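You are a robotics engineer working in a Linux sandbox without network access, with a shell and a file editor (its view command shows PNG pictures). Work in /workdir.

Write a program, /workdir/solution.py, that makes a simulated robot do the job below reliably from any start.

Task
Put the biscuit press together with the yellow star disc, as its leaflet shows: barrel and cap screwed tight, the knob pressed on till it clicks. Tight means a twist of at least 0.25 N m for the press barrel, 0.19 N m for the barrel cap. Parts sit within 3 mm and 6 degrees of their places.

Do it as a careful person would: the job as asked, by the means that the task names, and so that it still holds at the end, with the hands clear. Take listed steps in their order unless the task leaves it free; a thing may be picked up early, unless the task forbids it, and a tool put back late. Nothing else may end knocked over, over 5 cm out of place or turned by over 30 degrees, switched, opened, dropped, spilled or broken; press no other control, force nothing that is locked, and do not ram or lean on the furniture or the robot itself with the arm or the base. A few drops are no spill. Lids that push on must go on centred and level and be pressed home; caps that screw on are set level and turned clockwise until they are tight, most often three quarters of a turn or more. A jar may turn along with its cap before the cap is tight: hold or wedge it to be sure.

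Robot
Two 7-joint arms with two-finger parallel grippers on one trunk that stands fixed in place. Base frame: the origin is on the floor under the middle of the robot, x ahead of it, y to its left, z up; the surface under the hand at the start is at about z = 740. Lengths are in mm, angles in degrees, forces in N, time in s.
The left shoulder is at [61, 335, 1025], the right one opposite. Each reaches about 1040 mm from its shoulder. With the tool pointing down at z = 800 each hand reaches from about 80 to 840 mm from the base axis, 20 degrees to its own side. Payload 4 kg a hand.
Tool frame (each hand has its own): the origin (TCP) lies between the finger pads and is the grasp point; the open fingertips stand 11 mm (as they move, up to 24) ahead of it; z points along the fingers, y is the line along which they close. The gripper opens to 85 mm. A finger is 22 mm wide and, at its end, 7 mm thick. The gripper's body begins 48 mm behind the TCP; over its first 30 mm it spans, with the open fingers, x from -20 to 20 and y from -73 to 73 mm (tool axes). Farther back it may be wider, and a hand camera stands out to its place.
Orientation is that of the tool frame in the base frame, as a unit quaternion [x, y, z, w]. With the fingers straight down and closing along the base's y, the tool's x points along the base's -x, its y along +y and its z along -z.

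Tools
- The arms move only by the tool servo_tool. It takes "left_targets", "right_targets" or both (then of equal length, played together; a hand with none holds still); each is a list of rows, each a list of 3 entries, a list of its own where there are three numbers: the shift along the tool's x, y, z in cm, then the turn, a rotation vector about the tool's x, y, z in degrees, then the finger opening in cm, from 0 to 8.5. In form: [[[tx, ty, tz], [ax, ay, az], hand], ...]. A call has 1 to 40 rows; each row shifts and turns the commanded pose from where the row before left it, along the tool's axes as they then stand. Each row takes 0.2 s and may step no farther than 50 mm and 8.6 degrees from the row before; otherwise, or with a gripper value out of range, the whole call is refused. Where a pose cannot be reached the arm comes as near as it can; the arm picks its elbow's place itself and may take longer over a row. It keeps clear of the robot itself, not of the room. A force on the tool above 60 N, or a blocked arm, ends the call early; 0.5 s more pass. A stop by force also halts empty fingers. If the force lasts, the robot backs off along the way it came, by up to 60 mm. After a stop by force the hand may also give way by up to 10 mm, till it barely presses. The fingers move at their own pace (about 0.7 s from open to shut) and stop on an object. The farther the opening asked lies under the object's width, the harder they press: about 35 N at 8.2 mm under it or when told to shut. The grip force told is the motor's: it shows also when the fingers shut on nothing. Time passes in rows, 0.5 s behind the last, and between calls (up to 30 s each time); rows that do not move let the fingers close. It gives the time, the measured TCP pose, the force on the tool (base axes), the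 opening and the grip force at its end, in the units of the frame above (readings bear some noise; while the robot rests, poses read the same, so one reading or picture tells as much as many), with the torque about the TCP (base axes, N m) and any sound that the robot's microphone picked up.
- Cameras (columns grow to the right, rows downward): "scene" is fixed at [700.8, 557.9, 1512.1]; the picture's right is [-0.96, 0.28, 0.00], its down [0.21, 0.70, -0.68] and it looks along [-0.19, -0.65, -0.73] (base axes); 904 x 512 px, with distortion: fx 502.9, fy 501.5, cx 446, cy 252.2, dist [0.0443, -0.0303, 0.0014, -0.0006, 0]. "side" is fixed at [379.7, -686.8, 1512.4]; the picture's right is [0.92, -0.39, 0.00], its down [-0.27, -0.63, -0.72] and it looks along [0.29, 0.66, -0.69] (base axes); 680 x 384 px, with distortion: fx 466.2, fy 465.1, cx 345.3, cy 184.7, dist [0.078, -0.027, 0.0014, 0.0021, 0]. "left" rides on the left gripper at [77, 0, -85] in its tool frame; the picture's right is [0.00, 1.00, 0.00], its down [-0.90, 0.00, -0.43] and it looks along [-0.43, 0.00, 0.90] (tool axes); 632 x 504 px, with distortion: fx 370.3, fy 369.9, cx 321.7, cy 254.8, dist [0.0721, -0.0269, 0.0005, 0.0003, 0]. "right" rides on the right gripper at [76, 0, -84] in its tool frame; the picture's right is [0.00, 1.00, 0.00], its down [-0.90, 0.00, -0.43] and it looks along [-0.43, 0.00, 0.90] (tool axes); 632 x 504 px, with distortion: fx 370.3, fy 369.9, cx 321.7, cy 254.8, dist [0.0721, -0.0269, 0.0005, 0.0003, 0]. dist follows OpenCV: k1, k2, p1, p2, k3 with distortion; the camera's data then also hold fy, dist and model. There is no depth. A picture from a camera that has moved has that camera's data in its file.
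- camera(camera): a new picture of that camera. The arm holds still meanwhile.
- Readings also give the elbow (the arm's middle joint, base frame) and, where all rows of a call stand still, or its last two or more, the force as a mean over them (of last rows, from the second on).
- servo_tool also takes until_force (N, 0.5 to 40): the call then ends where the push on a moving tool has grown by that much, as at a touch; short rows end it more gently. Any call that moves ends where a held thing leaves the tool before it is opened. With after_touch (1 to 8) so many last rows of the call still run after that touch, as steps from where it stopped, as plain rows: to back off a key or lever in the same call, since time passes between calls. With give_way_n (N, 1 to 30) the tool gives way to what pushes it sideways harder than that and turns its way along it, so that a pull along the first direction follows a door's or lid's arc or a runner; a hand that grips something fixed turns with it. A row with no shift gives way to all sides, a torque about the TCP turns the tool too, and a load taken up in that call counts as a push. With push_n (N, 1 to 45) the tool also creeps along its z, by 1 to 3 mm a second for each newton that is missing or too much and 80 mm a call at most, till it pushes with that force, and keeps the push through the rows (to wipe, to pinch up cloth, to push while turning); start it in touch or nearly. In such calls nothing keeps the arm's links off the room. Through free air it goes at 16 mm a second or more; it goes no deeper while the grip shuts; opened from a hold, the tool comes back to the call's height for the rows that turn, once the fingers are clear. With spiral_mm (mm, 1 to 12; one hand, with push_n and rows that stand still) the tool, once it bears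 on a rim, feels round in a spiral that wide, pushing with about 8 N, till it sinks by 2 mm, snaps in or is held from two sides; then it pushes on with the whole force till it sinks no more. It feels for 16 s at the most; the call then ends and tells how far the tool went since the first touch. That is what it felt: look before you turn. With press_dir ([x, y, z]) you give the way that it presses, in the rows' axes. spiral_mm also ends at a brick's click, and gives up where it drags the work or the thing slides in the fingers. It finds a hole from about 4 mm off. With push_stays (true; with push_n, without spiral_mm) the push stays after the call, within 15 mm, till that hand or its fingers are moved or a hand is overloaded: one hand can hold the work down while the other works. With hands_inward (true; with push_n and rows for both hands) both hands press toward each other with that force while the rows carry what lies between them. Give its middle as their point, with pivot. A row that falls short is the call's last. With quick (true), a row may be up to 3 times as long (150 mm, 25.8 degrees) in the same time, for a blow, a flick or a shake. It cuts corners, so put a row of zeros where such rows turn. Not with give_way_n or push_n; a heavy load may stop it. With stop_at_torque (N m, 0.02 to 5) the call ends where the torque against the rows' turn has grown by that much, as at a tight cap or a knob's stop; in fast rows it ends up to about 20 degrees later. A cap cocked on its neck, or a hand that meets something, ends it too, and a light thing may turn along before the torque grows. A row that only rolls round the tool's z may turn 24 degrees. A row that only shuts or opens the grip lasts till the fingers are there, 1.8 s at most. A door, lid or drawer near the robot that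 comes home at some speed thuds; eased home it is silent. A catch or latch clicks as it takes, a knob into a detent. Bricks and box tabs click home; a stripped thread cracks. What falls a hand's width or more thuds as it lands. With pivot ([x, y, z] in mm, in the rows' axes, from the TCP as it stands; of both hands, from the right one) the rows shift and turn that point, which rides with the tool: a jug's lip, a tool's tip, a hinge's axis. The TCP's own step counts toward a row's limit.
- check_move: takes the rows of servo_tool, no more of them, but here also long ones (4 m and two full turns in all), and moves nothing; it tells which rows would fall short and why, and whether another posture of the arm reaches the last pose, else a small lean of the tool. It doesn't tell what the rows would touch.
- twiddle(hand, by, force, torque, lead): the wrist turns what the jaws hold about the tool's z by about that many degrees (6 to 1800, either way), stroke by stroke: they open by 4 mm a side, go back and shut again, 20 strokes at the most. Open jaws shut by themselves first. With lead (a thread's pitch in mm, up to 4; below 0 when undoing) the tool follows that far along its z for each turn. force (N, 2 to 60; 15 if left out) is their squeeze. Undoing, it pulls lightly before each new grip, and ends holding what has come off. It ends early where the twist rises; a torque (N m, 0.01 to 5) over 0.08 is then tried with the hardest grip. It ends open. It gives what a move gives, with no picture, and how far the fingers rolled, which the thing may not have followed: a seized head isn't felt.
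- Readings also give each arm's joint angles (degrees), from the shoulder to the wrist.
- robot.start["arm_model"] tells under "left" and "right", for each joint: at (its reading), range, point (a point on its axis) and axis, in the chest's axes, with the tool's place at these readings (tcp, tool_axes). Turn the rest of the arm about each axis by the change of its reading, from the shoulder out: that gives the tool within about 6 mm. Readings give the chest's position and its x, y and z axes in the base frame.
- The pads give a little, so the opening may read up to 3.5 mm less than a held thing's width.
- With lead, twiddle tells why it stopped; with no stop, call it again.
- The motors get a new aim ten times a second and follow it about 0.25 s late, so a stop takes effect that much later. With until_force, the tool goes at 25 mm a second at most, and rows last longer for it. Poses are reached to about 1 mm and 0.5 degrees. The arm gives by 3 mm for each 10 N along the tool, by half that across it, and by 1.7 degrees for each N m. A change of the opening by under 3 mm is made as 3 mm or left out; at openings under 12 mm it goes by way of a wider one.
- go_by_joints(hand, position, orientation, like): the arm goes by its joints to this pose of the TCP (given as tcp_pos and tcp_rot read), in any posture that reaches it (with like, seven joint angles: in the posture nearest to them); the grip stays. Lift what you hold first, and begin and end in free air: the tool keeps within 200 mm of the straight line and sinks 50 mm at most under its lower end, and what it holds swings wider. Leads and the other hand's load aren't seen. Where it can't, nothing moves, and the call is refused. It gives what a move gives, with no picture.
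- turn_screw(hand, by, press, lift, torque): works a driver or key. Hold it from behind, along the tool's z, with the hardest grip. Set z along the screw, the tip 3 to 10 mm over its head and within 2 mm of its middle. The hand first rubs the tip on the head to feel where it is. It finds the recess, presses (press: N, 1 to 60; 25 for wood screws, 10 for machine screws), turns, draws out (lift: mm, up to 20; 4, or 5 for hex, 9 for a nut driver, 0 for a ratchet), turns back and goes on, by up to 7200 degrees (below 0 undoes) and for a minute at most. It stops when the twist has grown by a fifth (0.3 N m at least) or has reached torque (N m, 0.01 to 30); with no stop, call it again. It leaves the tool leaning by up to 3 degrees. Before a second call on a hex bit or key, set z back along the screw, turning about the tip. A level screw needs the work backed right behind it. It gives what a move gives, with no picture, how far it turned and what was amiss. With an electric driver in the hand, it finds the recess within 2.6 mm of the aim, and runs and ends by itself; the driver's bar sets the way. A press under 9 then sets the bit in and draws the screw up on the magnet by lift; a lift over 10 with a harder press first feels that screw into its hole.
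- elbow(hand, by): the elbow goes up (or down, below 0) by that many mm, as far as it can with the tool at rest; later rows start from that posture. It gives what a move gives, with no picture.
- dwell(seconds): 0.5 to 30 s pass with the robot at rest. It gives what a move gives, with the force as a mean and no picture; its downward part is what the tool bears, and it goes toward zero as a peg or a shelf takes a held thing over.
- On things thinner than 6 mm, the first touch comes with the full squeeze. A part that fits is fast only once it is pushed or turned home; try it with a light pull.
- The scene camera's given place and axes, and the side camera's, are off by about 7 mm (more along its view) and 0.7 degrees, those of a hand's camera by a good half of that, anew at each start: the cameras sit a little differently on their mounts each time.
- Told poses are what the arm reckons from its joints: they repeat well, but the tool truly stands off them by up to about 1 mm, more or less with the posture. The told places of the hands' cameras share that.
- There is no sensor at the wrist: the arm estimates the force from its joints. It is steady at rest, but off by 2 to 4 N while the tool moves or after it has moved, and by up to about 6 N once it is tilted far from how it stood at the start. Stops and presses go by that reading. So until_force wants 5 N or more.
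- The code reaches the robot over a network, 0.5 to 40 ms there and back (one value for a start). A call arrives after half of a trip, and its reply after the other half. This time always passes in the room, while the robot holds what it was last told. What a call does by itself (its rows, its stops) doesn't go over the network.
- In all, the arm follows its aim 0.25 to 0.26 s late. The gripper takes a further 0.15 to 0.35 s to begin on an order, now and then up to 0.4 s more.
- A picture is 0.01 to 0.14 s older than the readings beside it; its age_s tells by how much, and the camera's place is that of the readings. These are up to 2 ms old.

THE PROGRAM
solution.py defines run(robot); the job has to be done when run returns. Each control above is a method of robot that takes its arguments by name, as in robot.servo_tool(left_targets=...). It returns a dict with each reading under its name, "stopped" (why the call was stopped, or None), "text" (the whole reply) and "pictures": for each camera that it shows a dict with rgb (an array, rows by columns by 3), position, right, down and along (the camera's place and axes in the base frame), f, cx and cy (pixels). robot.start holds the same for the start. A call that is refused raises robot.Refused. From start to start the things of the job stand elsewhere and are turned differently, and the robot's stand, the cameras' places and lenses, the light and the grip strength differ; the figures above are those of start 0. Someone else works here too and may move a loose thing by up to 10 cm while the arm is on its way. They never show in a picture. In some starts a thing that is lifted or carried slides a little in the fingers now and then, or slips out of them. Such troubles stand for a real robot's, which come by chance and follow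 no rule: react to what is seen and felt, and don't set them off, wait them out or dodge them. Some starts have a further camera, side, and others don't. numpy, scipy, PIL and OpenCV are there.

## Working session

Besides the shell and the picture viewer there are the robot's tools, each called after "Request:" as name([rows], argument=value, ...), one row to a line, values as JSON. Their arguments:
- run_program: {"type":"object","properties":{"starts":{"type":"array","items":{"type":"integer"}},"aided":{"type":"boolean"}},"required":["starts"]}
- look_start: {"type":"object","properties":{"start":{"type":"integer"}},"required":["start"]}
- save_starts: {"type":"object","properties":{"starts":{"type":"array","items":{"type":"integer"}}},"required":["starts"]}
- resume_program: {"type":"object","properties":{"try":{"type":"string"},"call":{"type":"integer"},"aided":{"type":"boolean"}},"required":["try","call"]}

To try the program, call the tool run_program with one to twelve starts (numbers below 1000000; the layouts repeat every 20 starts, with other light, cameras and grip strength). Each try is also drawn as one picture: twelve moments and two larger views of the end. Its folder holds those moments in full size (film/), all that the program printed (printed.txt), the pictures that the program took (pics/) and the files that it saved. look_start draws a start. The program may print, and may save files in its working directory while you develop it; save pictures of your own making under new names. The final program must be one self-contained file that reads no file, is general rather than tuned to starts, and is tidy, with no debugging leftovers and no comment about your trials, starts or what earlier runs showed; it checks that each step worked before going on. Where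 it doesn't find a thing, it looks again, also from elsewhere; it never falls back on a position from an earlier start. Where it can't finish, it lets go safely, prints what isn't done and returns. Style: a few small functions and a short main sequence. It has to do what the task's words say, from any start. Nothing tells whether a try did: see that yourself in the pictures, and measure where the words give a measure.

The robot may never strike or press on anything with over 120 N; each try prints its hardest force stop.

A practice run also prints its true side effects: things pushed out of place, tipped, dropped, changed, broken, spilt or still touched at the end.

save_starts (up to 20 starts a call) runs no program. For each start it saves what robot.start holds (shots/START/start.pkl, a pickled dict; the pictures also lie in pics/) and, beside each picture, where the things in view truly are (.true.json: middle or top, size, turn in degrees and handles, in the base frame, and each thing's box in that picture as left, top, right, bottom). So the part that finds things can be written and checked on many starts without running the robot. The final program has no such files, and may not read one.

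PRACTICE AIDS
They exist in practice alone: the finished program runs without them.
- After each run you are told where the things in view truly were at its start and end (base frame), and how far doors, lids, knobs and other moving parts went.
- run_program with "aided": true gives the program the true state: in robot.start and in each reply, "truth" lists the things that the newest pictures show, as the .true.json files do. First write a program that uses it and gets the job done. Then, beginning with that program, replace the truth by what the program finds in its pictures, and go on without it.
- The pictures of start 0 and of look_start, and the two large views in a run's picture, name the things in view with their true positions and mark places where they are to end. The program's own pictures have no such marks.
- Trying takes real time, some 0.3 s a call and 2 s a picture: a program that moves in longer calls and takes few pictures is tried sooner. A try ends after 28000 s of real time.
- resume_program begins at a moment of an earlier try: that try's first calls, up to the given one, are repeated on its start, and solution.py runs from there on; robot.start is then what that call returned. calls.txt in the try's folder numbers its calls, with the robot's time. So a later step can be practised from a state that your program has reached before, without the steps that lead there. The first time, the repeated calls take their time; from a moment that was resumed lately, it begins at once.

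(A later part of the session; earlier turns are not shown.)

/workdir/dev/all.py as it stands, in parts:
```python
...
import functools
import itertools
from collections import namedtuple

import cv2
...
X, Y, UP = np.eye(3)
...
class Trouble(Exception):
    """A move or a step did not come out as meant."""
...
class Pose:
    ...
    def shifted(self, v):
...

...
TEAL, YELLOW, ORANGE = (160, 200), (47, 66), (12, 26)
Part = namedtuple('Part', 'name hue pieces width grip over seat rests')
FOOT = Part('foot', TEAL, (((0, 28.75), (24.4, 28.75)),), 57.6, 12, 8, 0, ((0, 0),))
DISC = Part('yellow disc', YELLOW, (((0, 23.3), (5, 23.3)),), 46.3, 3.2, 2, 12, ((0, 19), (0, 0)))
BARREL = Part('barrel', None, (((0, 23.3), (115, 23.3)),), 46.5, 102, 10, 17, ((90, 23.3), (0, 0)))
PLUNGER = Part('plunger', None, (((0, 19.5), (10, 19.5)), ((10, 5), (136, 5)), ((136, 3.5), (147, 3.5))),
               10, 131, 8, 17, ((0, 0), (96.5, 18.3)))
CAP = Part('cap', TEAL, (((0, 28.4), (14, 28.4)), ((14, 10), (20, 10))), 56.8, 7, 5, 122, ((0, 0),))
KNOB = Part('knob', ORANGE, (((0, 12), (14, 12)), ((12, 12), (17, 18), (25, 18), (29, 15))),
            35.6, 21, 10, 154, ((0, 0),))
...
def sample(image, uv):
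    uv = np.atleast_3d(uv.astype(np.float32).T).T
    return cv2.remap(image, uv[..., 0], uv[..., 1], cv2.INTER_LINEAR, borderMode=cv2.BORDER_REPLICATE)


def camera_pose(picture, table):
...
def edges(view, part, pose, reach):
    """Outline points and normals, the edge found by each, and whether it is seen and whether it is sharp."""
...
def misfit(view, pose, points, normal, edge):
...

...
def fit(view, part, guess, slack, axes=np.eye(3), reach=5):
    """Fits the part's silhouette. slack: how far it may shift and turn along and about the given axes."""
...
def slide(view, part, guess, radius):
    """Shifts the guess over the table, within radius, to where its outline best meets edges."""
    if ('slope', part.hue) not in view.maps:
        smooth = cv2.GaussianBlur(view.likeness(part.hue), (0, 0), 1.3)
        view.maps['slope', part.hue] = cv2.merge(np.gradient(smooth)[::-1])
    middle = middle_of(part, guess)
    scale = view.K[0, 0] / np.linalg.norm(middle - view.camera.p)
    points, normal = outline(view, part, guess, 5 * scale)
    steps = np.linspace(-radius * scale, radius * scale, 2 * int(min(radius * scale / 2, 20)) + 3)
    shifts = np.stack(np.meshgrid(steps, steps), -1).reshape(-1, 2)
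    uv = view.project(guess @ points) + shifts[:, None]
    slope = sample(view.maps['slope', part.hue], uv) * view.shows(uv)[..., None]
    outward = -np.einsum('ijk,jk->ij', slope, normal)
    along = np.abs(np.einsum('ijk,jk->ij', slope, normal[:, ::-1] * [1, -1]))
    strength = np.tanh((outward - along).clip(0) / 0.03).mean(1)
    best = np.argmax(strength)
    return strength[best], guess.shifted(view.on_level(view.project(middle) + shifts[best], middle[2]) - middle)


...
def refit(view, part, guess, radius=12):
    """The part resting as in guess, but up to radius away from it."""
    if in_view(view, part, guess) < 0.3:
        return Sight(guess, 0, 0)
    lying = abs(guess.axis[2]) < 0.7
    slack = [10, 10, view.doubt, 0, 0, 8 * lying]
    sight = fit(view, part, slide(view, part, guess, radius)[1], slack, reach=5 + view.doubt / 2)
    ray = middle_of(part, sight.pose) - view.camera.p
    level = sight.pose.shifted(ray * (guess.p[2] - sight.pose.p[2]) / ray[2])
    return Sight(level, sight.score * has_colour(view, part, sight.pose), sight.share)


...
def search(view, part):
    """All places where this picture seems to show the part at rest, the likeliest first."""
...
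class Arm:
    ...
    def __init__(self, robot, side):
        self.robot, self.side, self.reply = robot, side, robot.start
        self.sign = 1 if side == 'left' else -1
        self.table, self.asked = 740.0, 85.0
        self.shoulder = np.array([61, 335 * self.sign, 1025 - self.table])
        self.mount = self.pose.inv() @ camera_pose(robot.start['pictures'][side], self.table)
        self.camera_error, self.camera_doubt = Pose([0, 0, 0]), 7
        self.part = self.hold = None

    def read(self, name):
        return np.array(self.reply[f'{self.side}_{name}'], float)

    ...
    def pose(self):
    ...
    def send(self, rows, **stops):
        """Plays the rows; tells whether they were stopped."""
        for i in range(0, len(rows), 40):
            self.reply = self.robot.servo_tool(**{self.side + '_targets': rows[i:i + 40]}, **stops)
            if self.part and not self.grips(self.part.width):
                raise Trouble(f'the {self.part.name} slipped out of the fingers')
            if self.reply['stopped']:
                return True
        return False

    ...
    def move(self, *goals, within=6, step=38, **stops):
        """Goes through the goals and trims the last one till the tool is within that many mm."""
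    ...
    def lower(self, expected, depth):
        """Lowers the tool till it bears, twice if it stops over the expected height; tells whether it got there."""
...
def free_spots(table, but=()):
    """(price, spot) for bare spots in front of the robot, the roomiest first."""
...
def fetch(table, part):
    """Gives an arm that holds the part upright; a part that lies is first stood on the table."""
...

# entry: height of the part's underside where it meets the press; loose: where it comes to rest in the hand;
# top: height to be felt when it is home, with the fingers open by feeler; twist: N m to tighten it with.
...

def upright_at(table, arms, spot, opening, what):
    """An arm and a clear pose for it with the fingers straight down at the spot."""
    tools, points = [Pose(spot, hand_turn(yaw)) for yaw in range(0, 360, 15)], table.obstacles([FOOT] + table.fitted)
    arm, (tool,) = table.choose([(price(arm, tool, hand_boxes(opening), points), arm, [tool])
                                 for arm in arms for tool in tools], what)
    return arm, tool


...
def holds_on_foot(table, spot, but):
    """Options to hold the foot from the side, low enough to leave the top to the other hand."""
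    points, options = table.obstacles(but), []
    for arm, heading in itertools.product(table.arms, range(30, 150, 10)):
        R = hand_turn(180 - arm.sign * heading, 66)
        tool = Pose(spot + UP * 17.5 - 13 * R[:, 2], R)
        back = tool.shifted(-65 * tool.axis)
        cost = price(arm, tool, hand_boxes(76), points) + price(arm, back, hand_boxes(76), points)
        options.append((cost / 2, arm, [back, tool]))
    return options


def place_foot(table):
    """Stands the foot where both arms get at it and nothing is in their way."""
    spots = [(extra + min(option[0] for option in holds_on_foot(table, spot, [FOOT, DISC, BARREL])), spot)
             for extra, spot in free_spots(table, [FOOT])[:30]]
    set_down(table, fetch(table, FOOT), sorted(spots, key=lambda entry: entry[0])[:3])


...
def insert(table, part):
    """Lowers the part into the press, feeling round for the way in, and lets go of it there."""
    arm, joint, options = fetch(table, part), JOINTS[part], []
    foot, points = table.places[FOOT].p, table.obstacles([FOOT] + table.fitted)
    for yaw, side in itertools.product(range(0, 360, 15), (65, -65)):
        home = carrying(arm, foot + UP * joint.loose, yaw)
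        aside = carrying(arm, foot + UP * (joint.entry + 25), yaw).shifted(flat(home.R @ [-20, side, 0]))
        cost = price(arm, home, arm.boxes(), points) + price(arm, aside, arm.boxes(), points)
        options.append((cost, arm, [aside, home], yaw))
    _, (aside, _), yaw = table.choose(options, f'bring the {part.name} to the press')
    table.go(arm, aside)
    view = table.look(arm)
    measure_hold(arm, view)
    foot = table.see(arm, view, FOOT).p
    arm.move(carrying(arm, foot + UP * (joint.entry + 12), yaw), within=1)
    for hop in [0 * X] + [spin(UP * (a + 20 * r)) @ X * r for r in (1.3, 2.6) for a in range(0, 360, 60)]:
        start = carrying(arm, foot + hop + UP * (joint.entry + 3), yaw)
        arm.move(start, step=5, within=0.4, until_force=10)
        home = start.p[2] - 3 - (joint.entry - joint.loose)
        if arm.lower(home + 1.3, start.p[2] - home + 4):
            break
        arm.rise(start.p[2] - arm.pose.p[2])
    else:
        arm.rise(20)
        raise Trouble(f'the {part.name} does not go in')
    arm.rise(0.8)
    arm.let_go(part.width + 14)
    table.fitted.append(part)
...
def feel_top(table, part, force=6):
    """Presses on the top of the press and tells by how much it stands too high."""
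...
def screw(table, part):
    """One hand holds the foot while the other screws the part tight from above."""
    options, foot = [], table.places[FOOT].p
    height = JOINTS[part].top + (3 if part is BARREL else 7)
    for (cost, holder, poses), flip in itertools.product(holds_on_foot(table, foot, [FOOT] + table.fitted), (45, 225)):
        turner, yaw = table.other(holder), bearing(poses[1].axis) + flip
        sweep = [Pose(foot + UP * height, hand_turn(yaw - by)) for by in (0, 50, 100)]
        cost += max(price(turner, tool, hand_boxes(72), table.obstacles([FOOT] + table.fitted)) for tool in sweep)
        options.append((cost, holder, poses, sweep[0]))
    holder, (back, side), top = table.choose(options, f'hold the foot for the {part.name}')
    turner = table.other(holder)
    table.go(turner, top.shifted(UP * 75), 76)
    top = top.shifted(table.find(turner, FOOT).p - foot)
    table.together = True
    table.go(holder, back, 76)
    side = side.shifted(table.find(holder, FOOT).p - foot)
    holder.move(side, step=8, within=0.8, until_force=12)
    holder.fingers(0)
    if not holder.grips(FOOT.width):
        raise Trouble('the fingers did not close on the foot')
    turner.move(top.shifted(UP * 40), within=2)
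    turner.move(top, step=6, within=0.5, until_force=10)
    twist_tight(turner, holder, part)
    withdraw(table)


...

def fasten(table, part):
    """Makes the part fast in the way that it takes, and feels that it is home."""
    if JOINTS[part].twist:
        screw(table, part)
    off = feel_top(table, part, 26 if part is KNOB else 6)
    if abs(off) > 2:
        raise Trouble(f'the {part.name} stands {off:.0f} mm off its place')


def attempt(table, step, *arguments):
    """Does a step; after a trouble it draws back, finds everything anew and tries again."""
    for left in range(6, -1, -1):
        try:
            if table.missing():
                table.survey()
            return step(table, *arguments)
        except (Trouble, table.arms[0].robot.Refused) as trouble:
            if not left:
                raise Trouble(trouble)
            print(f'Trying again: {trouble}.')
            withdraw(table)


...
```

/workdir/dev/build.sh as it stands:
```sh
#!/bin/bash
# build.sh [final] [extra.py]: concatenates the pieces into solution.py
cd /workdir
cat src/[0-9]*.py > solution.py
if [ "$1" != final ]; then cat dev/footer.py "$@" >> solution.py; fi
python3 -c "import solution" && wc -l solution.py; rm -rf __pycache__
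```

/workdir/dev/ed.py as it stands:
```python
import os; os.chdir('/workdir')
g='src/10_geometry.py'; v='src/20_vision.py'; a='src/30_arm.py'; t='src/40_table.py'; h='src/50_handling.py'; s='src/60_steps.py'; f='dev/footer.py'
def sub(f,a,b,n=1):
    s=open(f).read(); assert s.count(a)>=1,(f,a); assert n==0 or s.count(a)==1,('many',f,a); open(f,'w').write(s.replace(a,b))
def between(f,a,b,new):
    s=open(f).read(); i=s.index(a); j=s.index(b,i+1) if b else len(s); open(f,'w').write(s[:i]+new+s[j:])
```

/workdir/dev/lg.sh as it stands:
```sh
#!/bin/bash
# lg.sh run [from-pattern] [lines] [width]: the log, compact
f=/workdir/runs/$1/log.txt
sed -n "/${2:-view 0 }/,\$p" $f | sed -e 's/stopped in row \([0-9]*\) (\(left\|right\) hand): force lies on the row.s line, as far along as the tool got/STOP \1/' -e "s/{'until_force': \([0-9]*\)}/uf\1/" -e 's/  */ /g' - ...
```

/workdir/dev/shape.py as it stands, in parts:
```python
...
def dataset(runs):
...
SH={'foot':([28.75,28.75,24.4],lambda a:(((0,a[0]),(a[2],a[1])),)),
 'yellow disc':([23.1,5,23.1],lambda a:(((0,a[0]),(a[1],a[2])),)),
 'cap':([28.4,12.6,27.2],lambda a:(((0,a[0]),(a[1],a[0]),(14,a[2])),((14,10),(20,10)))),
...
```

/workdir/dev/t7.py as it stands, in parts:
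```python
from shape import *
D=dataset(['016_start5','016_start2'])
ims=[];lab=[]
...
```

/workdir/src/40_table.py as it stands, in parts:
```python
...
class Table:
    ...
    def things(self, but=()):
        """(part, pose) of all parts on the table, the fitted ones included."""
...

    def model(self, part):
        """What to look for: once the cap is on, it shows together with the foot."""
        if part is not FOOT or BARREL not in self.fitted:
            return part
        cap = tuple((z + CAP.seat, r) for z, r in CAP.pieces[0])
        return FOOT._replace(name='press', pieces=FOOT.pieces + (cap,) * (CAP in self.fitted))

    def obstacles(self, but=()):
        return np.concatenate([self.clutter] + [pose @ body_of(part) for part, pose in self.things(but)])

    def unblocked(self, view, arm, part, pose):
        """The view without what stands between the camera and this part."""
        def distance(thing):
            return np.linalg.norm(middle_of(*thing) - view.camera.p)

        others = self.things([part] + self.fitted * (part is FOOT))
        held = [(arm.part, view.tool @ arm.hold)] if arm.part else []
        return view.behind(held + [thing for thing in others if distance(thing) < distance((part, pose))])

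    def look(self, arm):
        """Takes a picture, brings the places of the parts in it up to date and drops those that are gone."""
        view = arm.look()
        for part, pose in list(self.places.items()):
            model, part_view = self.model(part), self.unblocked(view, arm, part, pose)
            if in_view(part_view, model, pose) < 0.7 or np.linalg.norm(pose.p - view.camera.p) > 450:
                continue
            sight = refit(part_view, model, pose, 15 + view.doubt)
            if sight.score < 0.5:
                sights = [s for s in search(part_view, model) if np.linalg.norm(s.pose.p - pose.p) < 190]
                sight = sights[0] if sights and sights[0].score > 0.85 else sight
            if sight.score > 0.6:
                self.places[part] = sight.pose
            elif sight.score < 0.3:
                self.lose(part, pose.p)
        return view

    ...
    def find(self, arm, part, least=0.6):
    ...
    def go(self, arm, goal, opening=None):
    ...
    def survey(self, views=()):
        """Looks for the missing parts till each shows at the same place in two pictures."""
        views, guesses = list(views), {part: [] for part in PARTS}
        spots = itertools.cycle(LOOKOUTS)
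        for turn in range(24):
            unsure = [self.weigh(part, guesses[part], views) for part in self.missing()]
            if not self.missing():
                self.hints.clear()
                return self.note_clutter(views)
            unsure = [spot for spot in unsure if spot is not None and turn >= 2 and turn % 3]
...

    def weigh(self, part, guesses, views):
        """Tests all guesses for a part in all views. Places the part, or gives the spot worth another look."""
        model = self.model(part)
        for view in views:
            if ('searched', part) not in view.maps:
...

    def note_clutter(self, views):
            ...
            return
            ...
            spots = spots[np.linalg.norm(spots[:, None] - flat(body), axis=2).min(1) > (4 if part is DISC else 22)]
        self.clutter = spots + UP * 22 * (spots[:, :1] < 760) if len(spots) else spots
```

View /workdir/dev/m1.png

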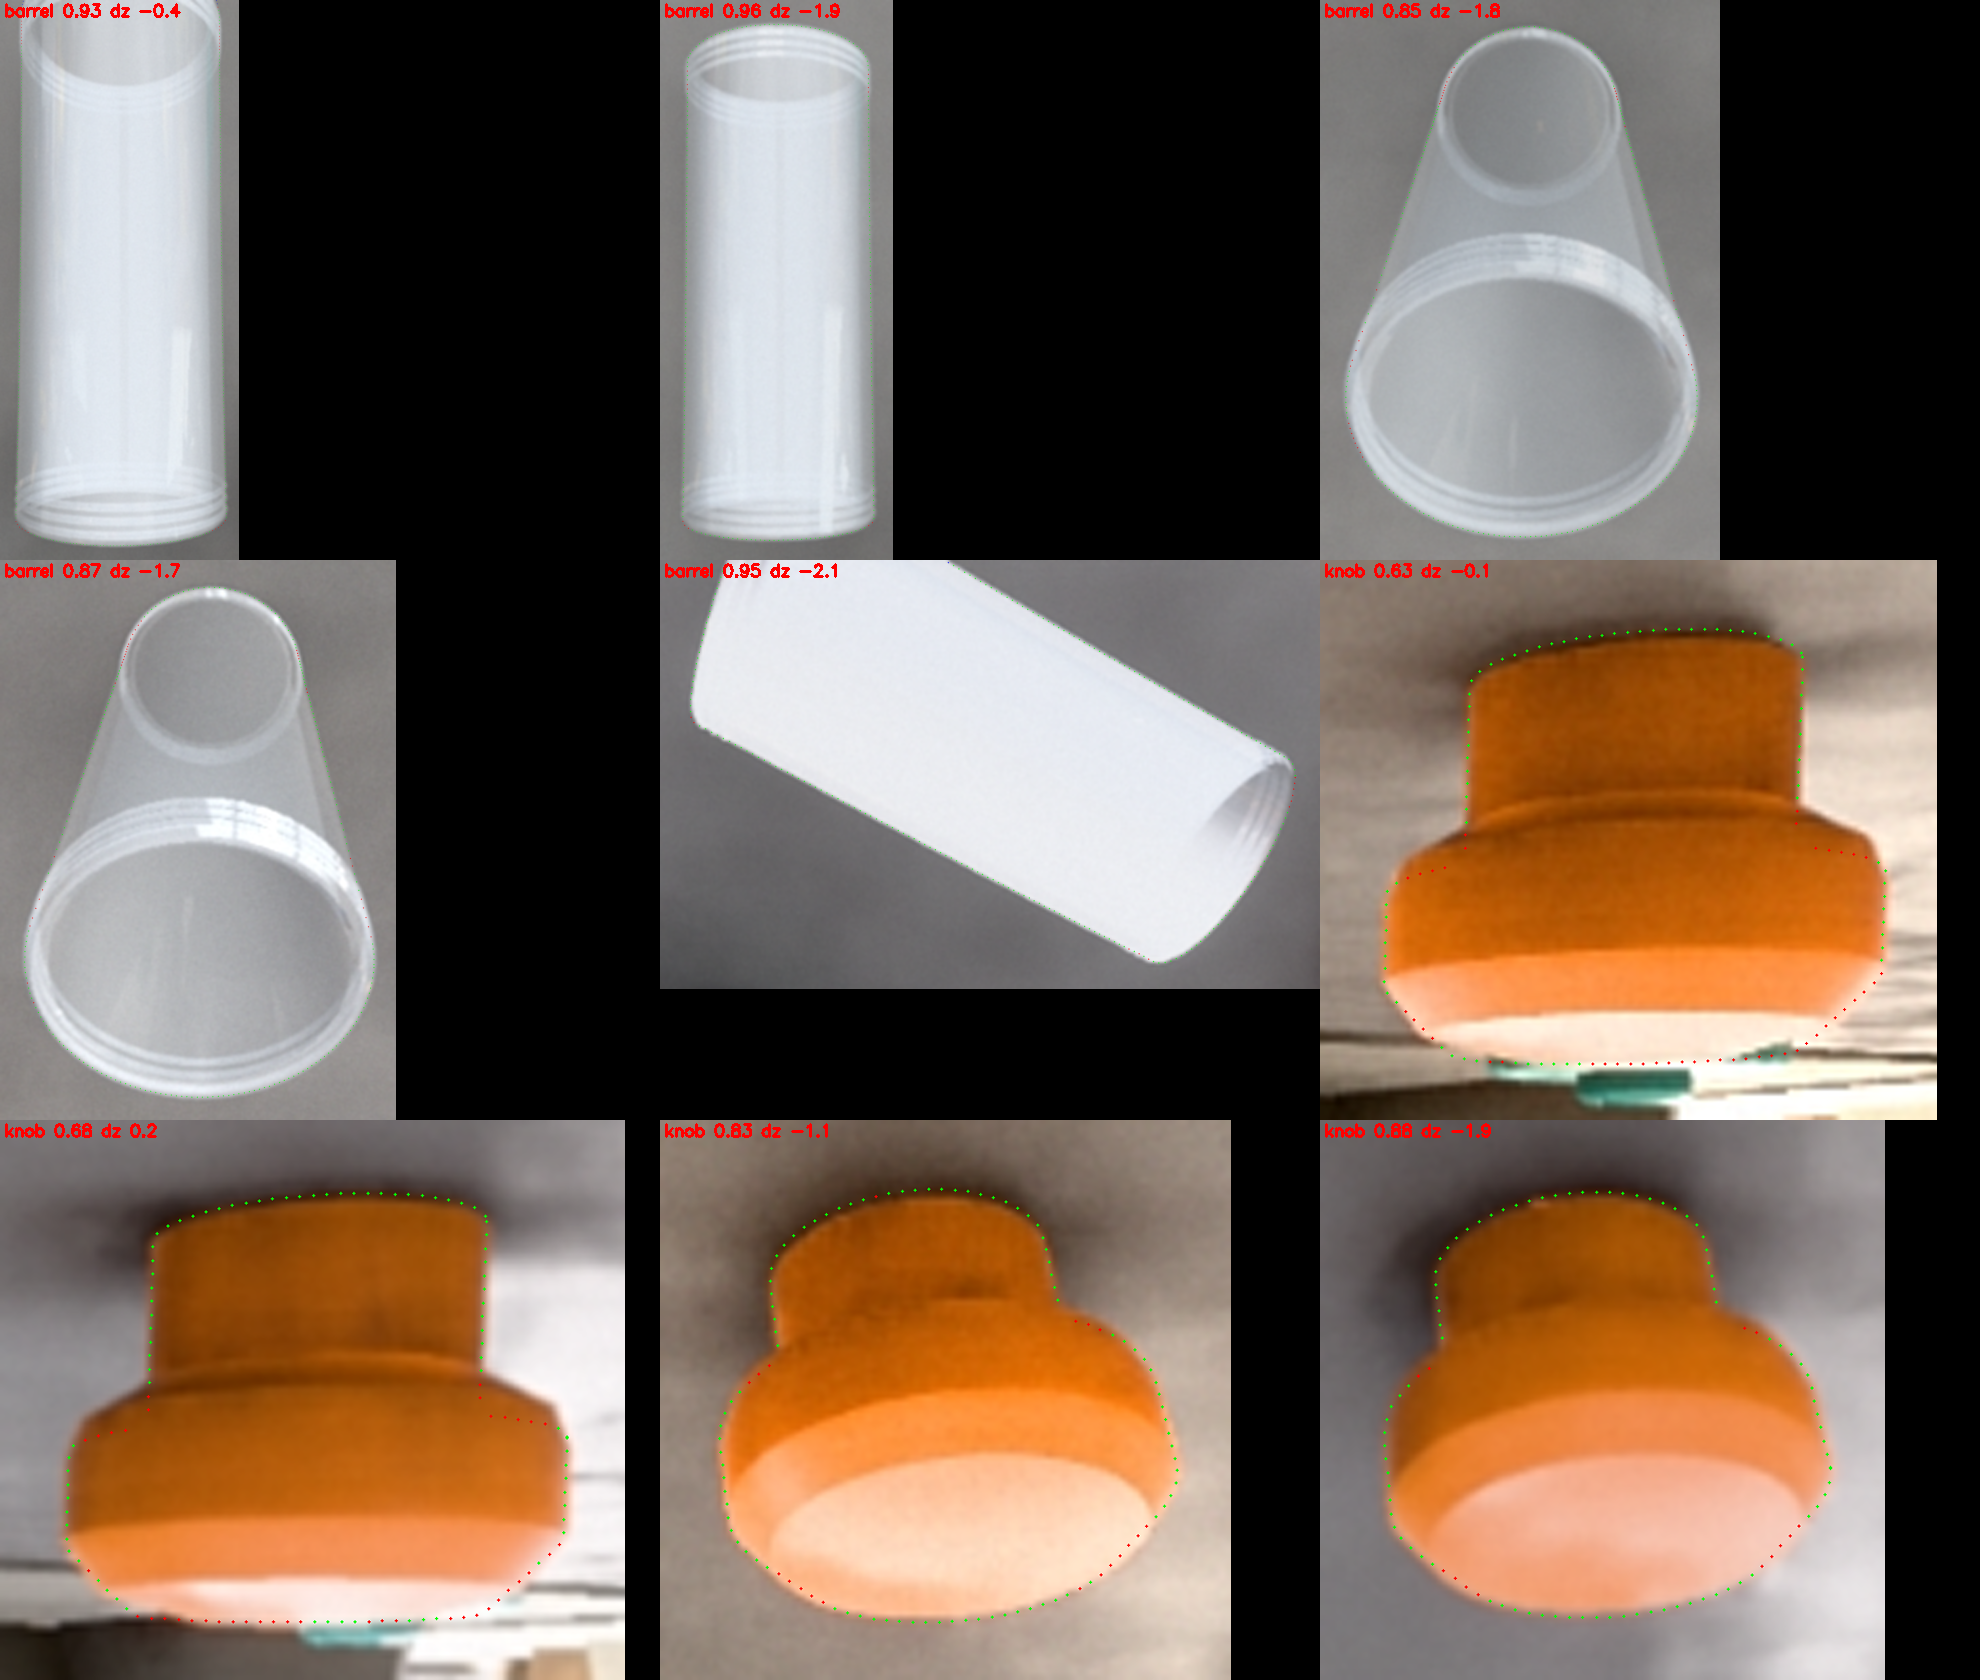

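```bash
cd /workdir/dev; export OMP_NUM_THREADS=1 OPENBLAS_NUM_THREADS=1; cat > t8.py <<'E'
from shape import *
D=dataset(['016_start5','016_start2'])
def ev(part,name):
    items=sorted(D[name],key=lambda i:np.linalg.norm(i[1].p-i[0].camera.p))[:14]; r=[]
    for v,p in items:
        lying=abs(p.axis[2])<0.7
        s=fit(v,part,p,[10,10,4,0,0,8*lying]); pts,n,e,seen,sharp=edges(v,part,s.pose,3); m=misfit(v,s.pose,pts,n,e)[sharp]
        r.append((s.score,np.sqrt(np.mean(np.minimum(m**2,2))),s.pose.p[2]-p.p[2]+(0.0 if not lying else p.p[2]-23.4)))
    r=np.array(r); print(name,part.pieces,'\n   score %.3f rms %.3f'%tuple(r.mean(0)[:2]),'dz',np.round(r[:,2],1))
for r in (23.3,23.1,22.9): ev(BARREL._replace(pieces=(((0,r),(115,r)),)),'barrel')
for r,t,l in ((23.0,23.5,9),(22.9,23.5,8),(23.0,23.3,9)): ev(BARREL._replace(pieces=(((0,t),(l,t)),((l,r),(115-l,r)),((115-l,t),(115,t)))),'barrel')
for r,t,l in ((23.0,23.5,8),(23.0,23.7,8)): ev(BARREL._replace(pieces=(((0,r),(1.5,t),(l,t)),((l,r),(115-l,r)),((115-l,t),(113.5,t),(115,r)))),'barrel')
for k in (((12,13),(14.5,17),(17,18),(24,18),(29,13.5)),((12,13),(14,17),(17,18),(24,18),(29,13)),((12,13),(14,17),(17,18),(24,18),(28.5,14))): ev(KNOB._replace(pieces=(((0,12),(14,12)),k)),'knob')
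for k in (((0,23.5),(4.5,23.5)),((0,23.6),(4,23.6)),((0,23.5),(4,23.5))): ev(DISC._replace(pieces=(k,)),'yellow disc')
for k in (((0,28.75),(24.4,28.75)),((0,29),(24,29)),((0,29),(23.7,29),(25,27.7))): ev(FOOT._replace(pieces=(k,)),'foot')
for k in (((0,28.4),(12.6,28.4),(14,27)),((0,28.5),(12.5,28.5),(14,27))): ev(CAP._replace(pieces=(k,CAP.pieces[1])),'cap')
ev(PLUNGER,'plunger'); ev(PLUNGER._replace(pieces=(((0,19.7),(9.7,19.7)),((10,5),(136,5)),((136,3.9),(147,3.9)))),'plunger')
E
timeout 300 python3 -u t8.py
```

```text
barrel (((0, 23.3), (115, 23.3)),) 
   score 0.903 rms 0.554 dz [ 0.5  0.2 -1.7 -1.2 -1.1 -0.6 -1.9 -0.5 -0.4 -0.8 -1.  -0.8 -1.4]
barrel (((0, 23.1), (115, 23.1)),) 
   score 0.819 rms 0.635 dz [ 1.5  1.3 -1.4 -0.5 -0.4  1.8 -1.5  0.4  0.6 -0.6 -0.2 -0.5 -0.6]
barrel (((0, 22.9), (115, 22.9)),) 
   score 0.782 rms 0.640 dz [ 2.5  2.3 -1.2  0.2  0.3  3.7  4.5  1.5  1.7 -0.7  1.2 -0.5  0.5]
barrel (((0, 23.5), (9, 23.5)), ((9, 23.0), (106, 23.0)), ((106, 23.5), (115, 23.5))) 
   score 0.769 rms 0.713 dz [ 1.9  1.6 -2.1 -1.2 -1.1 -1.2 -2.  -1.3 -1.2 -1.5 -0.9 -1.  -1.3]
barrel (((0, 23.5), (8, 23.5)), ((8, 22.9), (107, 22.9)), ((107, 23.5), (115, 23.5))) 
   score 0.747 rms 0.713 dz [ 2.4  2.2 -2.1 -1.2 -1.1 -1.2  4.4 -1.2 -1.1 -1.8 -0.9 -1.3 -1.2]
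barrel (((0, 23.3), (9, 23.3)), ((9, 23.0), (106, 23.0)), ((106, 23.3), (115, 23.3))) 
   score 0.831 rms 0.616 dz [ 1.9  1.7 -1.8 -0.8 -0.6  0.7  3.3 -0.5 -0.4 -1.2 -0.6 -0.8 -0.9]
barrel (((0, 23.0), (1.5, 23.5), (8, 23.5)), ((8, 23.0), (107, 23.0)), ((107, 23.5), (113.5, 23.5), (115, 23.0))) 
   score 0.826 rms 0.637 dz [ 1.8  1.1 -1.4 -0.5 -0.4 -0.1 -1.7  0.1  0.3 -0.6 -0.4 -0.4 -0.7]
barrel (((0, 23.0), (1.5, 23.7), (8, 23.7)), ((8, 23.0), (107, 23.0)), ((107, 23.7), (113.5, 23.7), (115, 23.0))) 
   score 0.784 rms 0.683 dz [ 1.9 -0.5 -1.4 -0.9 -0.8 -0.8 -1.6 -0.4 -0.3 -0.7 -0.5 -0.4 -1. ]
knob (((0, 12), (14, 12)), ((12, 13), (14.5, 17), (17, 18), (24, 18), (29, 13.5))) 
   score 0.938 rms 0.412 dz [-0.2  0.4  0.2 -0.3 -1.6  0.4 -2.4 -0.3  1.5 -0.8  0.2 -0.8 -0.5 -1.2]
knob (((0, 12), (14, 12)), ((12, 13), (14, 17), (17, 18), (24, 18), (29, 13))) 
   score 0.935 rms 0.408 dz [-0.1  0.4  0.3 -0.3 -1.4  0.4 -2.2 -0.1  1.5 -0.5  0.3 -0.8 -0.2 -0.6]
knob (((0, 12), (14, 12)), ((12, 13), (14, 17), (17, 18), (24, 18), (28.5, 14))) 
   score 0.948 rms 0.365 dz [-0.   0.4  0.4 -0.3 -1.4  0.4 -2.2 -0.3  1.5 -0.9  0.  -0.9 -0.6 -1.1]
yellow disc (((0, 23.5), (4.5, 23.5)),) 
   score 0.996 rms 0.301 dz [-1.2 -1.  -0.2 -0.7 -0.2  1.5]
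yellow disc (((0, 23.6), (4, 23.6)),) 
   score 0.996 rms 0.265 dz [-0.9 -0.7 -0.1 -0.6 -0.1  1.7]
yellow disc (((0, 23.5), (4, 23.5)),) 
   score 0.996 rms 0.267 dz [-0.5 -0.3  0.6  0.1  1.   2.7]
foot (((0, 28.75), (24.4, 28.75)),) 
   score 0.990 rms 0.321 dz [-0.2  0.1 -0.1  0.2 -0.3  0.3 -0.1  0.1  0.   0.2 -0.1 -0.  -0.   0. ]
foot (((0, 29), (24, 29)),) 
   score 0.989 rms 0.324 dz [-0.3 -0.1 -0.5 -0.3 -0.7 -0.  -0.5 -0.3 -0.4 -0.3 -0.5 -0.4 -0.4 -0.4]
foot (((0, 29), (23.7, 29), (25, 27.7)),) 
   score 0.990 rms 0.337 dz [-0.1  0.1 -0.1  0.  -0.4  0.3 -0.2  0.  -0.   0.1 -0.2 -0.1 -0.  -0. ]
cap (((0, 28.4), (12.6, 28.4), (14, 27)), ((14, 10), (20, 10))) 
   score 0.963 rms 0.324 dz [-0.4 -0.2 -0.9 -0.8  0.2 -0.2 -0.5 -0.3 -0.5 -0.   0.8 -0.6  0.2 -0. ]
cap (((0, 28.5), (12.5, 28.5), (14, 27)), ((14, 10), (20, 10))) 
   score 0.962 rms 0.324 dz [-0.6 -0.6 -1.3 -1.   0.1 -0.5 -0.6 -0.6 -0.7 -0.3  0.1 -1.2 -0.2 -0.3]
plunger (((0, 19.5), (10, 19.5)), ((10, 5), (136, 5)), ((136, 3.5), (147, 3.5))) 
   score 0.921 rms 0.372 dz [ 1.6 -0.6  2.9  2.4]
plunger (((0, 19.7), (9.7, 19.7)), ((10, 5), (136, 5)), ((136, 3.9), (147, 3.9))) 
   score 0.925 rms 0.369 dz [-0.7 -3.8  0.7  0.3]
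```

```bash
cd /workdir/dev; export OMP_NUM_THREADS=1 OPENBLAS_NUM_THREADS=1; python3 - <<'E'
s=open('t8.py').read()
s=s[:s.index('for r in (23.3')]+'''
for r,c,e in ((23.4,1,0.5),(23.4,1.2,1),(23.5,1.5,1),(23.4,2,1.4),(23.5,1,1),(23.35,1,0.7)): ev(BARREL._replace(pieces=(((0,r-e),(c,r),(115-c,r),(115,r-e)),)),'barrel')
for r,c in ((23.4,0.5),(23.35,0.4),(23.4,0.8)): ev(BARREL._replace(pieces=(((c,r),(115-c,r)),)),'barrel')
'''
open('t9.py','w').write(s)
E
timeout 300 python3 -u t9.py; cd ..; grep -h -i -m3 "heard" runs/*/printed.txt runs/*/log.txt | cut -c1-260 | sort | uniq | head -12; dev/lg.sh 016_start5 '> screw' 62 230
```

```text
barrel (((0, 22.9), (1, 23.4), (114, 23.4), (115, 22.9)),) 
   score 0.953 rms 0.418 dz [ 0.  -0.4 -1.3 -0.8 -0.6 -0.7 -1.4  0.2  0.2 -0.5 -1.  -0.5 -1.4]
barrel (((0, 22.4), (1.2, 23.4), (113.8, 23.4), (115, 22.4)),) 
   score 0.966 rms 0.362 dz [ 0.  -0.3 -0.8 -0.3 -0.1 -0.3 -1.   0.6  0.7 -0.  -0.5 -0.  -0.9]
barrel (((0, 22.5), (1.5, 23.5), (113.5, 23.5), (115, 22.5)),) 
   score 0.966 rms 0.340 dz [-0.4 -0.4 -1.  -0.4 -0.2 -0.5 -1.3  0.5  0.6 -0.4 -0.9 -0.4 -1.3]
barrel (((0, 22.0), (2, 23.4), (113, 23.4), (115, 22.0)),) 
   score 0.956 rms 0.384 dz [ 0.1  0.2 -0.4  0.4  0.6  0.3 -0.6  1.7  1.7  0.4 -0.1  0.3 -0.5]
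barrel (((0, 22.5), (1, 23.5), (114, 23.5), (115, 22.5)),) 
   score 0.964 rms 0.329 dz [-0.5 -0.6 -1.1 -0.7 -0.5 -0.7 -1.3 -0.2 -0.1 -0.5 -0.9 -0.5 -1.3]
barrel (((0, 22.650000000000002), (1, 23.35), (114, 23.35), (115, 22.650000000000002)),) 
   score 0.957 rms 0.421 dz [ 0.3 -0.2 -1.  -0.4 -0.3 -0.3 -1.1  0.6  0.6 -0.1 -0.6 -0.1 -1. ]
barrel (((0.5, 23.4), (114.5, 23.4)),) 
   score 0.949 rms 0.395 dz [ 0.  -0.4 -0.8 -0.9 -0.8 -0.5 -0.7 -0.4 -0.3  0.4  0.   0.6 -0.3]
barrel (((0.4, 23.35), (114.6, 23.35)),) 
   score 0.939 rms 0.435 dz [ 0.2 -0.3 -0.9 -0.9 -0.8 -0.5 -0.8 -0.3 -0.2  0.3 -0.   0.4 -0.4]
barrel (((0.8, 23.4), (114.2, 23.4)),) 
   score 0.955 rms 0.369 dz [ 0.  -0.2 -0.2 -0.6 -0.4 -0.   0.   0.1  0.1  1.1  0.9  1.4  0.5]
R still [640.1 -73.6 947. ] yaw -14.3 F [ 0.2  1.6 17.6] T [-0.22  0.2   0.15] w 0.0 14.9 t 420.1 J [ 41  55  51  50 140 -89 -19] heard: snap
 183.7 c125 > screw barrel
 187.6 c126 . R 16 [ 330.1 -409.4 271.1] yaw -120 lean 0.1 w 60.4 F [-1.5, 1.4, 1.0] J [-39 0 -22 114 0 67 77] 
 191.5 c128 . R 16 [379.4 118. 206.7] yaw -55 lean 0.4 w 76.5 F [-0.4, 0.0, 0.3] J [ 33 45 -45 71 31 77 49] 
 191.5 c129 view 27 right
 191.5 c129 = see foot [378.9 118.9 0. ] score 0.96 share 1.00 err [-0.1 0.9 0.2] true [379.0, 118.0, 752.0] tilt 0 yaw -58.0
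 194.7 c130 . L 12 [392.5 188.2 48.3] yaw 80 lean 65.9 w 76.0 F [0.2, 0.8, -1.1] J [-25 62 -8 112 -54 64 170] 
 194.7 c131 view 28 left
 194.7 c131 = see foot [378.8 115.7 0. ] score 0.94 share 1.00 err [-0.2 -2.3 0.2] true [379.0, 118.0, 752.0] tilt 0 yaw -58.0
 198.3 c132 . L 10 uf12 [380.2 127.4 23. ] yaw 80 lean 66.2 w 76.0 F [-0.4, 2.4, -0.3] J [-32 70 -27 115 -50 44 166] 
 200.1 c133 . L 1 [380.4 127.5 23.2] yaw 80 lean 66.2 w 57.6 F [-0.8, 2.0, -0.3] J [-32 70 -27 115 -50 44 166] 
 200.8 c134 . L 1 [380.4 127.5 23.2] yaw 80 lean 66.2 w 57.6 F [-0.9, 2.1, -0.3] J [-32 70 -27 115 -50 44 166] 
 201.8 c135 . R 2 [379. 118.5 175.2] yaw -55 lean 0.4 w 76.5 F [0.3, 0.8, 0.4] J [ 32 46 -44 74 32 72 48] 
 204.1 c136 . R 8 uf10 [378.4 119. 134.2] yaw -55 lean 0.3 w 76.5 F [0.2, 2.1, 0.7] J [ 32 49 -44 77 34 67 46] 
 205.0 c137 . R 2 uf10 [379. 118.6 135. ] yaw -55 lean 0.4 w 76.5 F [0.1, 0.2, 0.5] J [ 32 49 -44 78 34 66 46] 
 205.9 c138 . R 2 uf10 [378.7 119.2 134. ] yaw -55 lean 0.1 w 76.5 F [0.8, 0.6, 0.9] J [ 32 49 -43 77 34 67 46] 
 266.4 c139 . R twidd 0 {'by': 1080, 'force': 20, 'torque': 0.33, 'lead': 2.5} [378. 118.8 131.2] yaw 175 lean 0.8 w 69.6 F [0.9, 0.9, 1.3] J [ 52 42 -3 78 1 60 -60] fingers rolled: 711.0 | strokes: 6 | stopped: the twist at the w
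 270.7 c140 . R 19 [378.3 118.5 131.4] yaw -55 lean 0.3 w 69.6 F [0.9, 1.3, 0.5] J [ 36 46 -35 78 28 64 50] 
 272.5 c141 . R 1 [378.7 118.2 131.8] yaw -55 lean 0.3 w 46.8 F [0.9, 0.9, 1.2] J [ 36 46 -35 78 28 64 50] 
 273.2 c142 . R 1 [378.7 118.2 131.8] yaw -55 lean 0.3 w 46.8 F [1.1, 0.6, 1.7] J [ 36 46 -35 78 27 64 50] 
 274.2 c143 dwell T [-0.42, 0.0, 0.08] [-0.2, -0.09, 0.07] F [0.0, 1.1, -2.0] [0.9, 0.4, 1.8] 
 275.1 c144 . R 2 [378.4 118.3 131.8] yaw -56 lean 0.3 w 46.8 F [1.2, -0.3, 1.2] J [ 36 46 -34 78 27 64 50] 
 276.1 c145 dwell T [-0.55, 0.02, -0.21] [0.04, 0.05, 0.31] F [-0.1, 1.3, -1.8] [1.1, -0.7, 1.8] 
 277.0 c146 . R 2 [378.4 118.4 131.8] yaw -57 lean 0.2 w 46.8 F [-0.6, 0.7, 2.1] J [ 36 46 -34 78 27 64 48] 
 278.0 c147 dwell T [-0.54, -0.03, -0.35] [-0.08, -0.28, 0.51] F [-0.7, 1.9, -1.3] [-0.5, 0.8, 1.1] 
 279.1 c148 . R 1 [378.3 118.4 131.8] yaw -58 lean 0.3 w 60.8 F [-0.6, 1.8, 1.2] J [ 37 46 -34 78 27 64 48] 
 279.8 c149 . R 1 [378.3 118.4 131.8] yaw -58 lean 0.3 w 60.8 F [-0.6, 1.9, 1.5] J [ 37 46 -34 78 27 64 48] 
 280.7 c150 . R 2 [378.1 118.7 130.8] yaw -55 lean 0.3 w 60.8 F [-0.7, 0.9, 0.9] J [ 36 47 -35 78 27 64 51] 
 280.7 c150 > withdraw 
 281.8 c151 . R 1 [378.1 118.7 130.8] yaw -55 lean 0.3 w 74.8 F [-0.8, 0.9, 0.7] J [ 36 47 -35 78 27 64 51] 
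 282.6 c152 . R 1 [378.1 118.7 130.8] yaw -55 lean 0.3 w 74.8 F [-0.4, 1.0, 0.9] J [ 36 47 -35 78 27 64 51] 
 284.1 c153 . R 5 [378.1 118.4 196.3] yaw -55 lean 0.3 w 74.8 F [-0.8, 1.5, 1.8] J [ 36 43 -36 72 25 73 53] 
 285.2 c154 . L 1 [380.5 127.5 23.3] yaw 80 lean 66.2 w 72.0 F [-0.2, 1.9, -0.9] J [-32 70 -27 115 -50 44 165] 
 285.9 c155 . L 1 [380.5 127.5 23.3] yaw 80 lean 66.2 w 72.0 F [-0.1, 1.9, -0.8] J [-32 70 -27 115 -50 44 165] 
 287.4 c156 . L 5 [390.3 185.8 49.2] yaw 80 lean 66.1 w 72.0 F [-1.2, 1.3, 0.5] J [-40 67 -28 112 -38 50 156] 
 287.4 c156 > feel_top barrel
 290.3 c157 . L 12 [330.2 409.6 270.5] yaw 120 lean 0.1 w 72.0 F [0.1, 1.0, -1.1] J [-34 0 -17 114 0 67 77] 
 292.1 c159 . R 6 [379. 116.4 195.4] yaw -90 lean 0.2 w 60.0 F [-0.6, 1.7, 0.6] J [ 40 41 -28 73 19 71 22] 
 292.1 c160 view 29 right
 292.1 c160 = see foot [378.3 118.9 0. ] score 0.91 share 1.00 err [-0.7 0.9 0.2] true [379.0, 118.0, 752.0] tilt 0 yaw -58.0
 293.6 c161 . R 2 [378.2 119. 181. ] yaw -90 lean 0.3 w 36.0 F [0.2, 1.5, 2.0] J [ 40 41 -27 74 19 68 21] 
 294.3 c162 . R 1 [378.2 119. 181. ] yaw -90 lean 0.2 w 36.0 F [0.2, 1.7, 1.9] J [ 40 41 -27 74 19 68 21] 
 295.1 c163 . R 1 [378.2 119. 180.9] yaw -90 lean 0.3 w 36.0 F [0.0, 1.5, 2.2] J [ 40 41 -27 74 19 68 21] 
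 299.9 c164 . R 23 uf6 [378.2 118.8 155.1] yaw -90 lean 0.1 w 36.0 F [-0.2, 0.1, 1.3] J [ 40 43 -27 77 20 65 21] STOP 22
 301.2 c165 . R 4 [378.2 118.3 195.1] yaw -90 lean 0.2 w 36.0 F [-0.2, 1.6, 0.0] J [ 40 40 -27 73 18 70 22] 
 301.2 c165 = feel_top 0.7
 301.2 c165 > insert plunger
 301.2 c165 > pick plunger
 305.0 c166 . R 16 [ 331.9 -410.2 269.7] yaw -120 lean 0.3 w 36.0 F [-0.3, 1.3, 1.5] J [-20 0 -3 114 0 66 78] 
 309.4 c168 . L 16 [762.4 82.3 198.6] yaw -180 lean 25.9 w 36.0 F [0.1, 1.5, -2.9] J [ 24 49 1 57 12 51 -29] 
 309.4 c169 view 30 left
 309.4 c169 = see plunger [778.5 91.8 0. ] score 1.00 share 1.00 err [ 0.5 -1.2 0.5] true [778.0, 93.0, 813.0] tilt 0 yaw -135.0
 310.5 c170 . L 2 [771.4 92.4 172.3] yaw -180 lean 25.7 w 36.0 F [-1.1, 0.5, -0.3] J [ 22 51 1 58 12 48 -28] 
 313.1 c171 . L 7 uf10 [771.1 90.2 146.7] yaw 180 lean 26.2 w 36.0 F [0.5, 0.3, -0.3] J [ 23 52 2 60 12 44 -30] 
 314.0 c172 . L 2 uf10 [771.2 91.9 145.3] yaw 180 lean 26.2 w 36.0 F [0.4, 0.3, -0.1] J [ 23 52 2 60 12 44 -30] 
 314.0 c173 view 31 left
 314.0 c173 = see plunger [778.7 91.7 0. ] score 0.85 share 1.00 err [ 0.7 -1.3 0.5] true [778.0, 93.0, 813.0] tilt 0 yaw -135.0
 315.5 c174 . L 1 [771.3 92.2 145.7] yaw -180 lean 26.0 w 10.0 F [0.3, 1.0, -0.4] J [ 23 52 1 60 12 44 -29] 
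 316.2 c175 . L 1 [771.2 92.3 145.7] yaw -180 lean 26.0 w 10.0 F [0.5, 1.0, -0.3] J [ 23 52 1 60 12 44 -29] 
 317.3 c176 . L 3 [771.1 92.4 170.2] yaw 180 lean 25.9 w 10.0 F [-1.0, 1.0, -1.1] J [ 23 51 1 58 12 47 -28] 
 321.5 c178 . L 18 [447.5 127.4 301. ] yaw 75 lean 26.3 w 10.0 F [-0.6, 0.2, -0.1] J [-29 30 -60 90 0 69 79] 
 321.5 c179 view 32 left
 321.5 c179 > measure_hold 
```

```bash
cd /workdir; PYTHONPATH=dev python3 - <<'E'
from ed import *
between(g,"DISC = Part(","PARTS = ","""DISC = Part('yellow disc', YELLOW, (((0, 23.55), (4.2, 23.55)),), 46.3, 3.2, 2, 12, ((0, 19), (0, 0)))
BARREL = Part('barrel', None, (((0, 22.4), (1.2, 23.4), (113.8, 23.4), (115, 22.4)),),
              46.5, 102, 10, 17, ((90, 23.4), (0, 0)))
PLUNGER = Part('plunger', None, (((0, 19.7), (9.7, 19.7)), ((10, 5), (136, 5)), ((136, 3.8), (147, 3.8))),
               10, 131, 8, 17, ((0, 0), (96.5, 18.3)))
CAP = Part('cap', TEAL, (((0, 28.4), (12.6, 28.4), (14, 27)), ((14, 10), (20, 10))), 56.8, 7, 5, 122, ((0, 0),))
KNOB = Part('knob', ORANGE, (((0, 12), (14, 12)), ((12, 13), (14, 17), (17, 18), (24, 18), (28.5, 14))),
            35.6, 21, 10, 154, ((0, 0),))
""")
# vision guards
sub(v,"""    uv = np.atleast_3d(uv.astype(np.float32).T).T
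""","""    uv = np.atleast_3d(uv.astype(np.float32).T).T
    if not uv.size:
        return np.zeros(uv.shape[:2] + image.shape[2:], image.dtype)
""")
sub(v,"""    strength = np.tanh((outward - along).clip(0) / 0.03).mean(1)
""","""    strength = np.tanh((outward - along).clip(0) / 0.03).sum(1) / max(len(points), 1)
""")
sub(v,"""    sight = fit(view, part, slide(view, part, guess, radius)[1], slack, reach=5 + view.doubt / 2)
""","""    sight = fit(view, part, slide(view, part, guess, radius)[1], slack, reach=5 + view.doubt / 2)
    if sight.score < 0.85:
        sight = max(sight, *(fit(view, part, pose, slack, reach=9) for pose in (guess, sight.pose)), key=lambda s: s.score)
""")
# table
between(t,"    def model(self, part):","    def obstacles","""    def model(self, part, whole=False):
        \"\"\"What to look for. With the barrel on, the foot is no longer open; from afar it shows along with the cap.\"\"\"
        if part is not FOOT or BARREL not in self.fitted:
            return part
        cap = tuple((z + CAP.seat + 2.5, r) for z, r in CAP.pieces[0])
        return FOOT._replace(name='press', pieces=FOOT.pieces + (cap,) * (whole and CAP in self.fitted))

""")
sub(t,"""        others = self.things([part] + self.fitted * (part is FOOT))
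""","""        others = self.things([part] + [inner for inner in self.fitted[:3] if part is FOOT])
""")
sub(t,"""                sights = [s for s in search(part_view, model) if np.linalg.norm(s.pose.p - pose.p) < 190]
""","""                sights = [s for s in search(view, self.model(part, True)) if np.linalg.norm(s.pose.p - pose.p) < 190]
""")
sub(t,"""        model = self.model(part)
        for view in views:""","""        model = self.model(part, whole=True)
        for view in views:""")
sub(t,"""        self.clutter = spots + UP * 22 * (spots[:, :1] < 760) if len(spots) else spots
""","""        self.clutter = spots + UP * 22 * (spots[:, :1] < 760)
""")
sub(a,"""        self.part = self.hold = None

    def read""","""        self.part = self.hold = None
        self.clicked = False

    def read""")
sub(a,"""            if self.part and not self.grips""","""            self.clicked |= bool(re.search('heard.*(snap|click)', self.reply['text']))
            if self.part and not self.grips""")
sub(g,"import itertools\n","import itertools\nimport re\n")
# steps
between(s,"# entry:","def upright_at","""# entry: height of the part's underside where it meets the press; loose: where it comes to rest in the hand,
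# give or take play; top: height to be felt when it is home, with the fingers open by feeler; twist: N m to tighten it.
Joint = namedtuple('Joint', 'entry loose play top feeler twist')
JOINTS = {DISC: Joint(25, 25, 2, 17, 0, 0), BARREL: Joint(25, 21.8, 1.6, 132, 36, 0.38),
          PLUNGER: Joint(132, 17, 15, 164, 0, 0), CAP: Joint(164, 127, 2.5, 136, 36, 0.33),
          KNOB: Joint(164, 155, 4.5, 183, 0, 0)}


""")
sub(s,"arm.lower(home + 1.3,","arm.lower(home + joint.play,")
sub(s,"""    spots = [(extra + min(option[0] for option in holds_on_foot(table, spot, [FOOT, DISC, BARREL])), spot)
             for extra, spot in free_spots(table, [FOOT])[:30]]
""","""    spots = [(extra + abs(spot[1]) / 15 + min(hold[0] for hold in holds_on_foot(table, spot, [FOOT, DISC, BARREL])), spot)
             for extra, spot in free_spots(table, [FOOT])[:40]]
""")
sub(s,"spot + UP * 17.5 - 13 * R[:, 2]","spot + UP * 17.5 - 14 * R[:, 2]")
sub(s,"for by in (0, 50, 100)]","for by in (0, 65, 130)]")
sub(s,"""    top = top.shifted(table.find(turner, FOOT).p - foot)
    table.together = True
    table.go(holder, back, 76)
    side = side.shifted(table.find(holder, FOOT).p - foot)
    holder.move(side, step=8, within=0.8, until_force=12)
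""","""    moved = table.find(turner, FOOT).p - foot
    top, back, side = top.shifted(moved), back.shifted(moved), side.shifted(moved)
    table.together = True
    table.go(holder, back, 76)
    off = table.find(holder, FOOT).p - foot - moved
    if np.linalg.norm(off) > 8:
        raise Trouble('the foot has moved')
    holder.move(side.shifted(side.R[:, 1] * (off @ side.R[:, 1])), step=8, within=0.8, until_force=12)
""")
between(s,"def fasten(","def attempt","""def fasten(table, part):
    \"\"\"Makes the part fast in the way that it takes, and feels that it is home.\"\"\"
    if JOINTS[part].twist:
        screw(table, part)
    off = feel_top(table, part, 26 if part is KNOB else 6)
    if abs(off) > 2:
        raise Trouble(f'the {part.name} stands {off:.0f} mm off its place')
    if part is KNOB and not any(arm.clicked for arm in table.arms):
        raise Trouble('the knob has not clicked')


""")
sub(s,"""    arm, joint, options = fetch(table, part), JOINTS[part], []
""","""    arm, joint, options = fetch(table, part), JOINTS[part], []
    for each in table.arms:
        each.clicked = False
""")
sub(s,"for left in range(6, -1, -1)","for left in range(2, -1, -1)")
E
grep -n "range(24)" src/40_table.py; sed -i 's/for turn in range(24)/for turn in range(12)/' src/40_table.py; dev/build.sh
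```

```text
148:        for turn in range(24):
1206 solution.py
```

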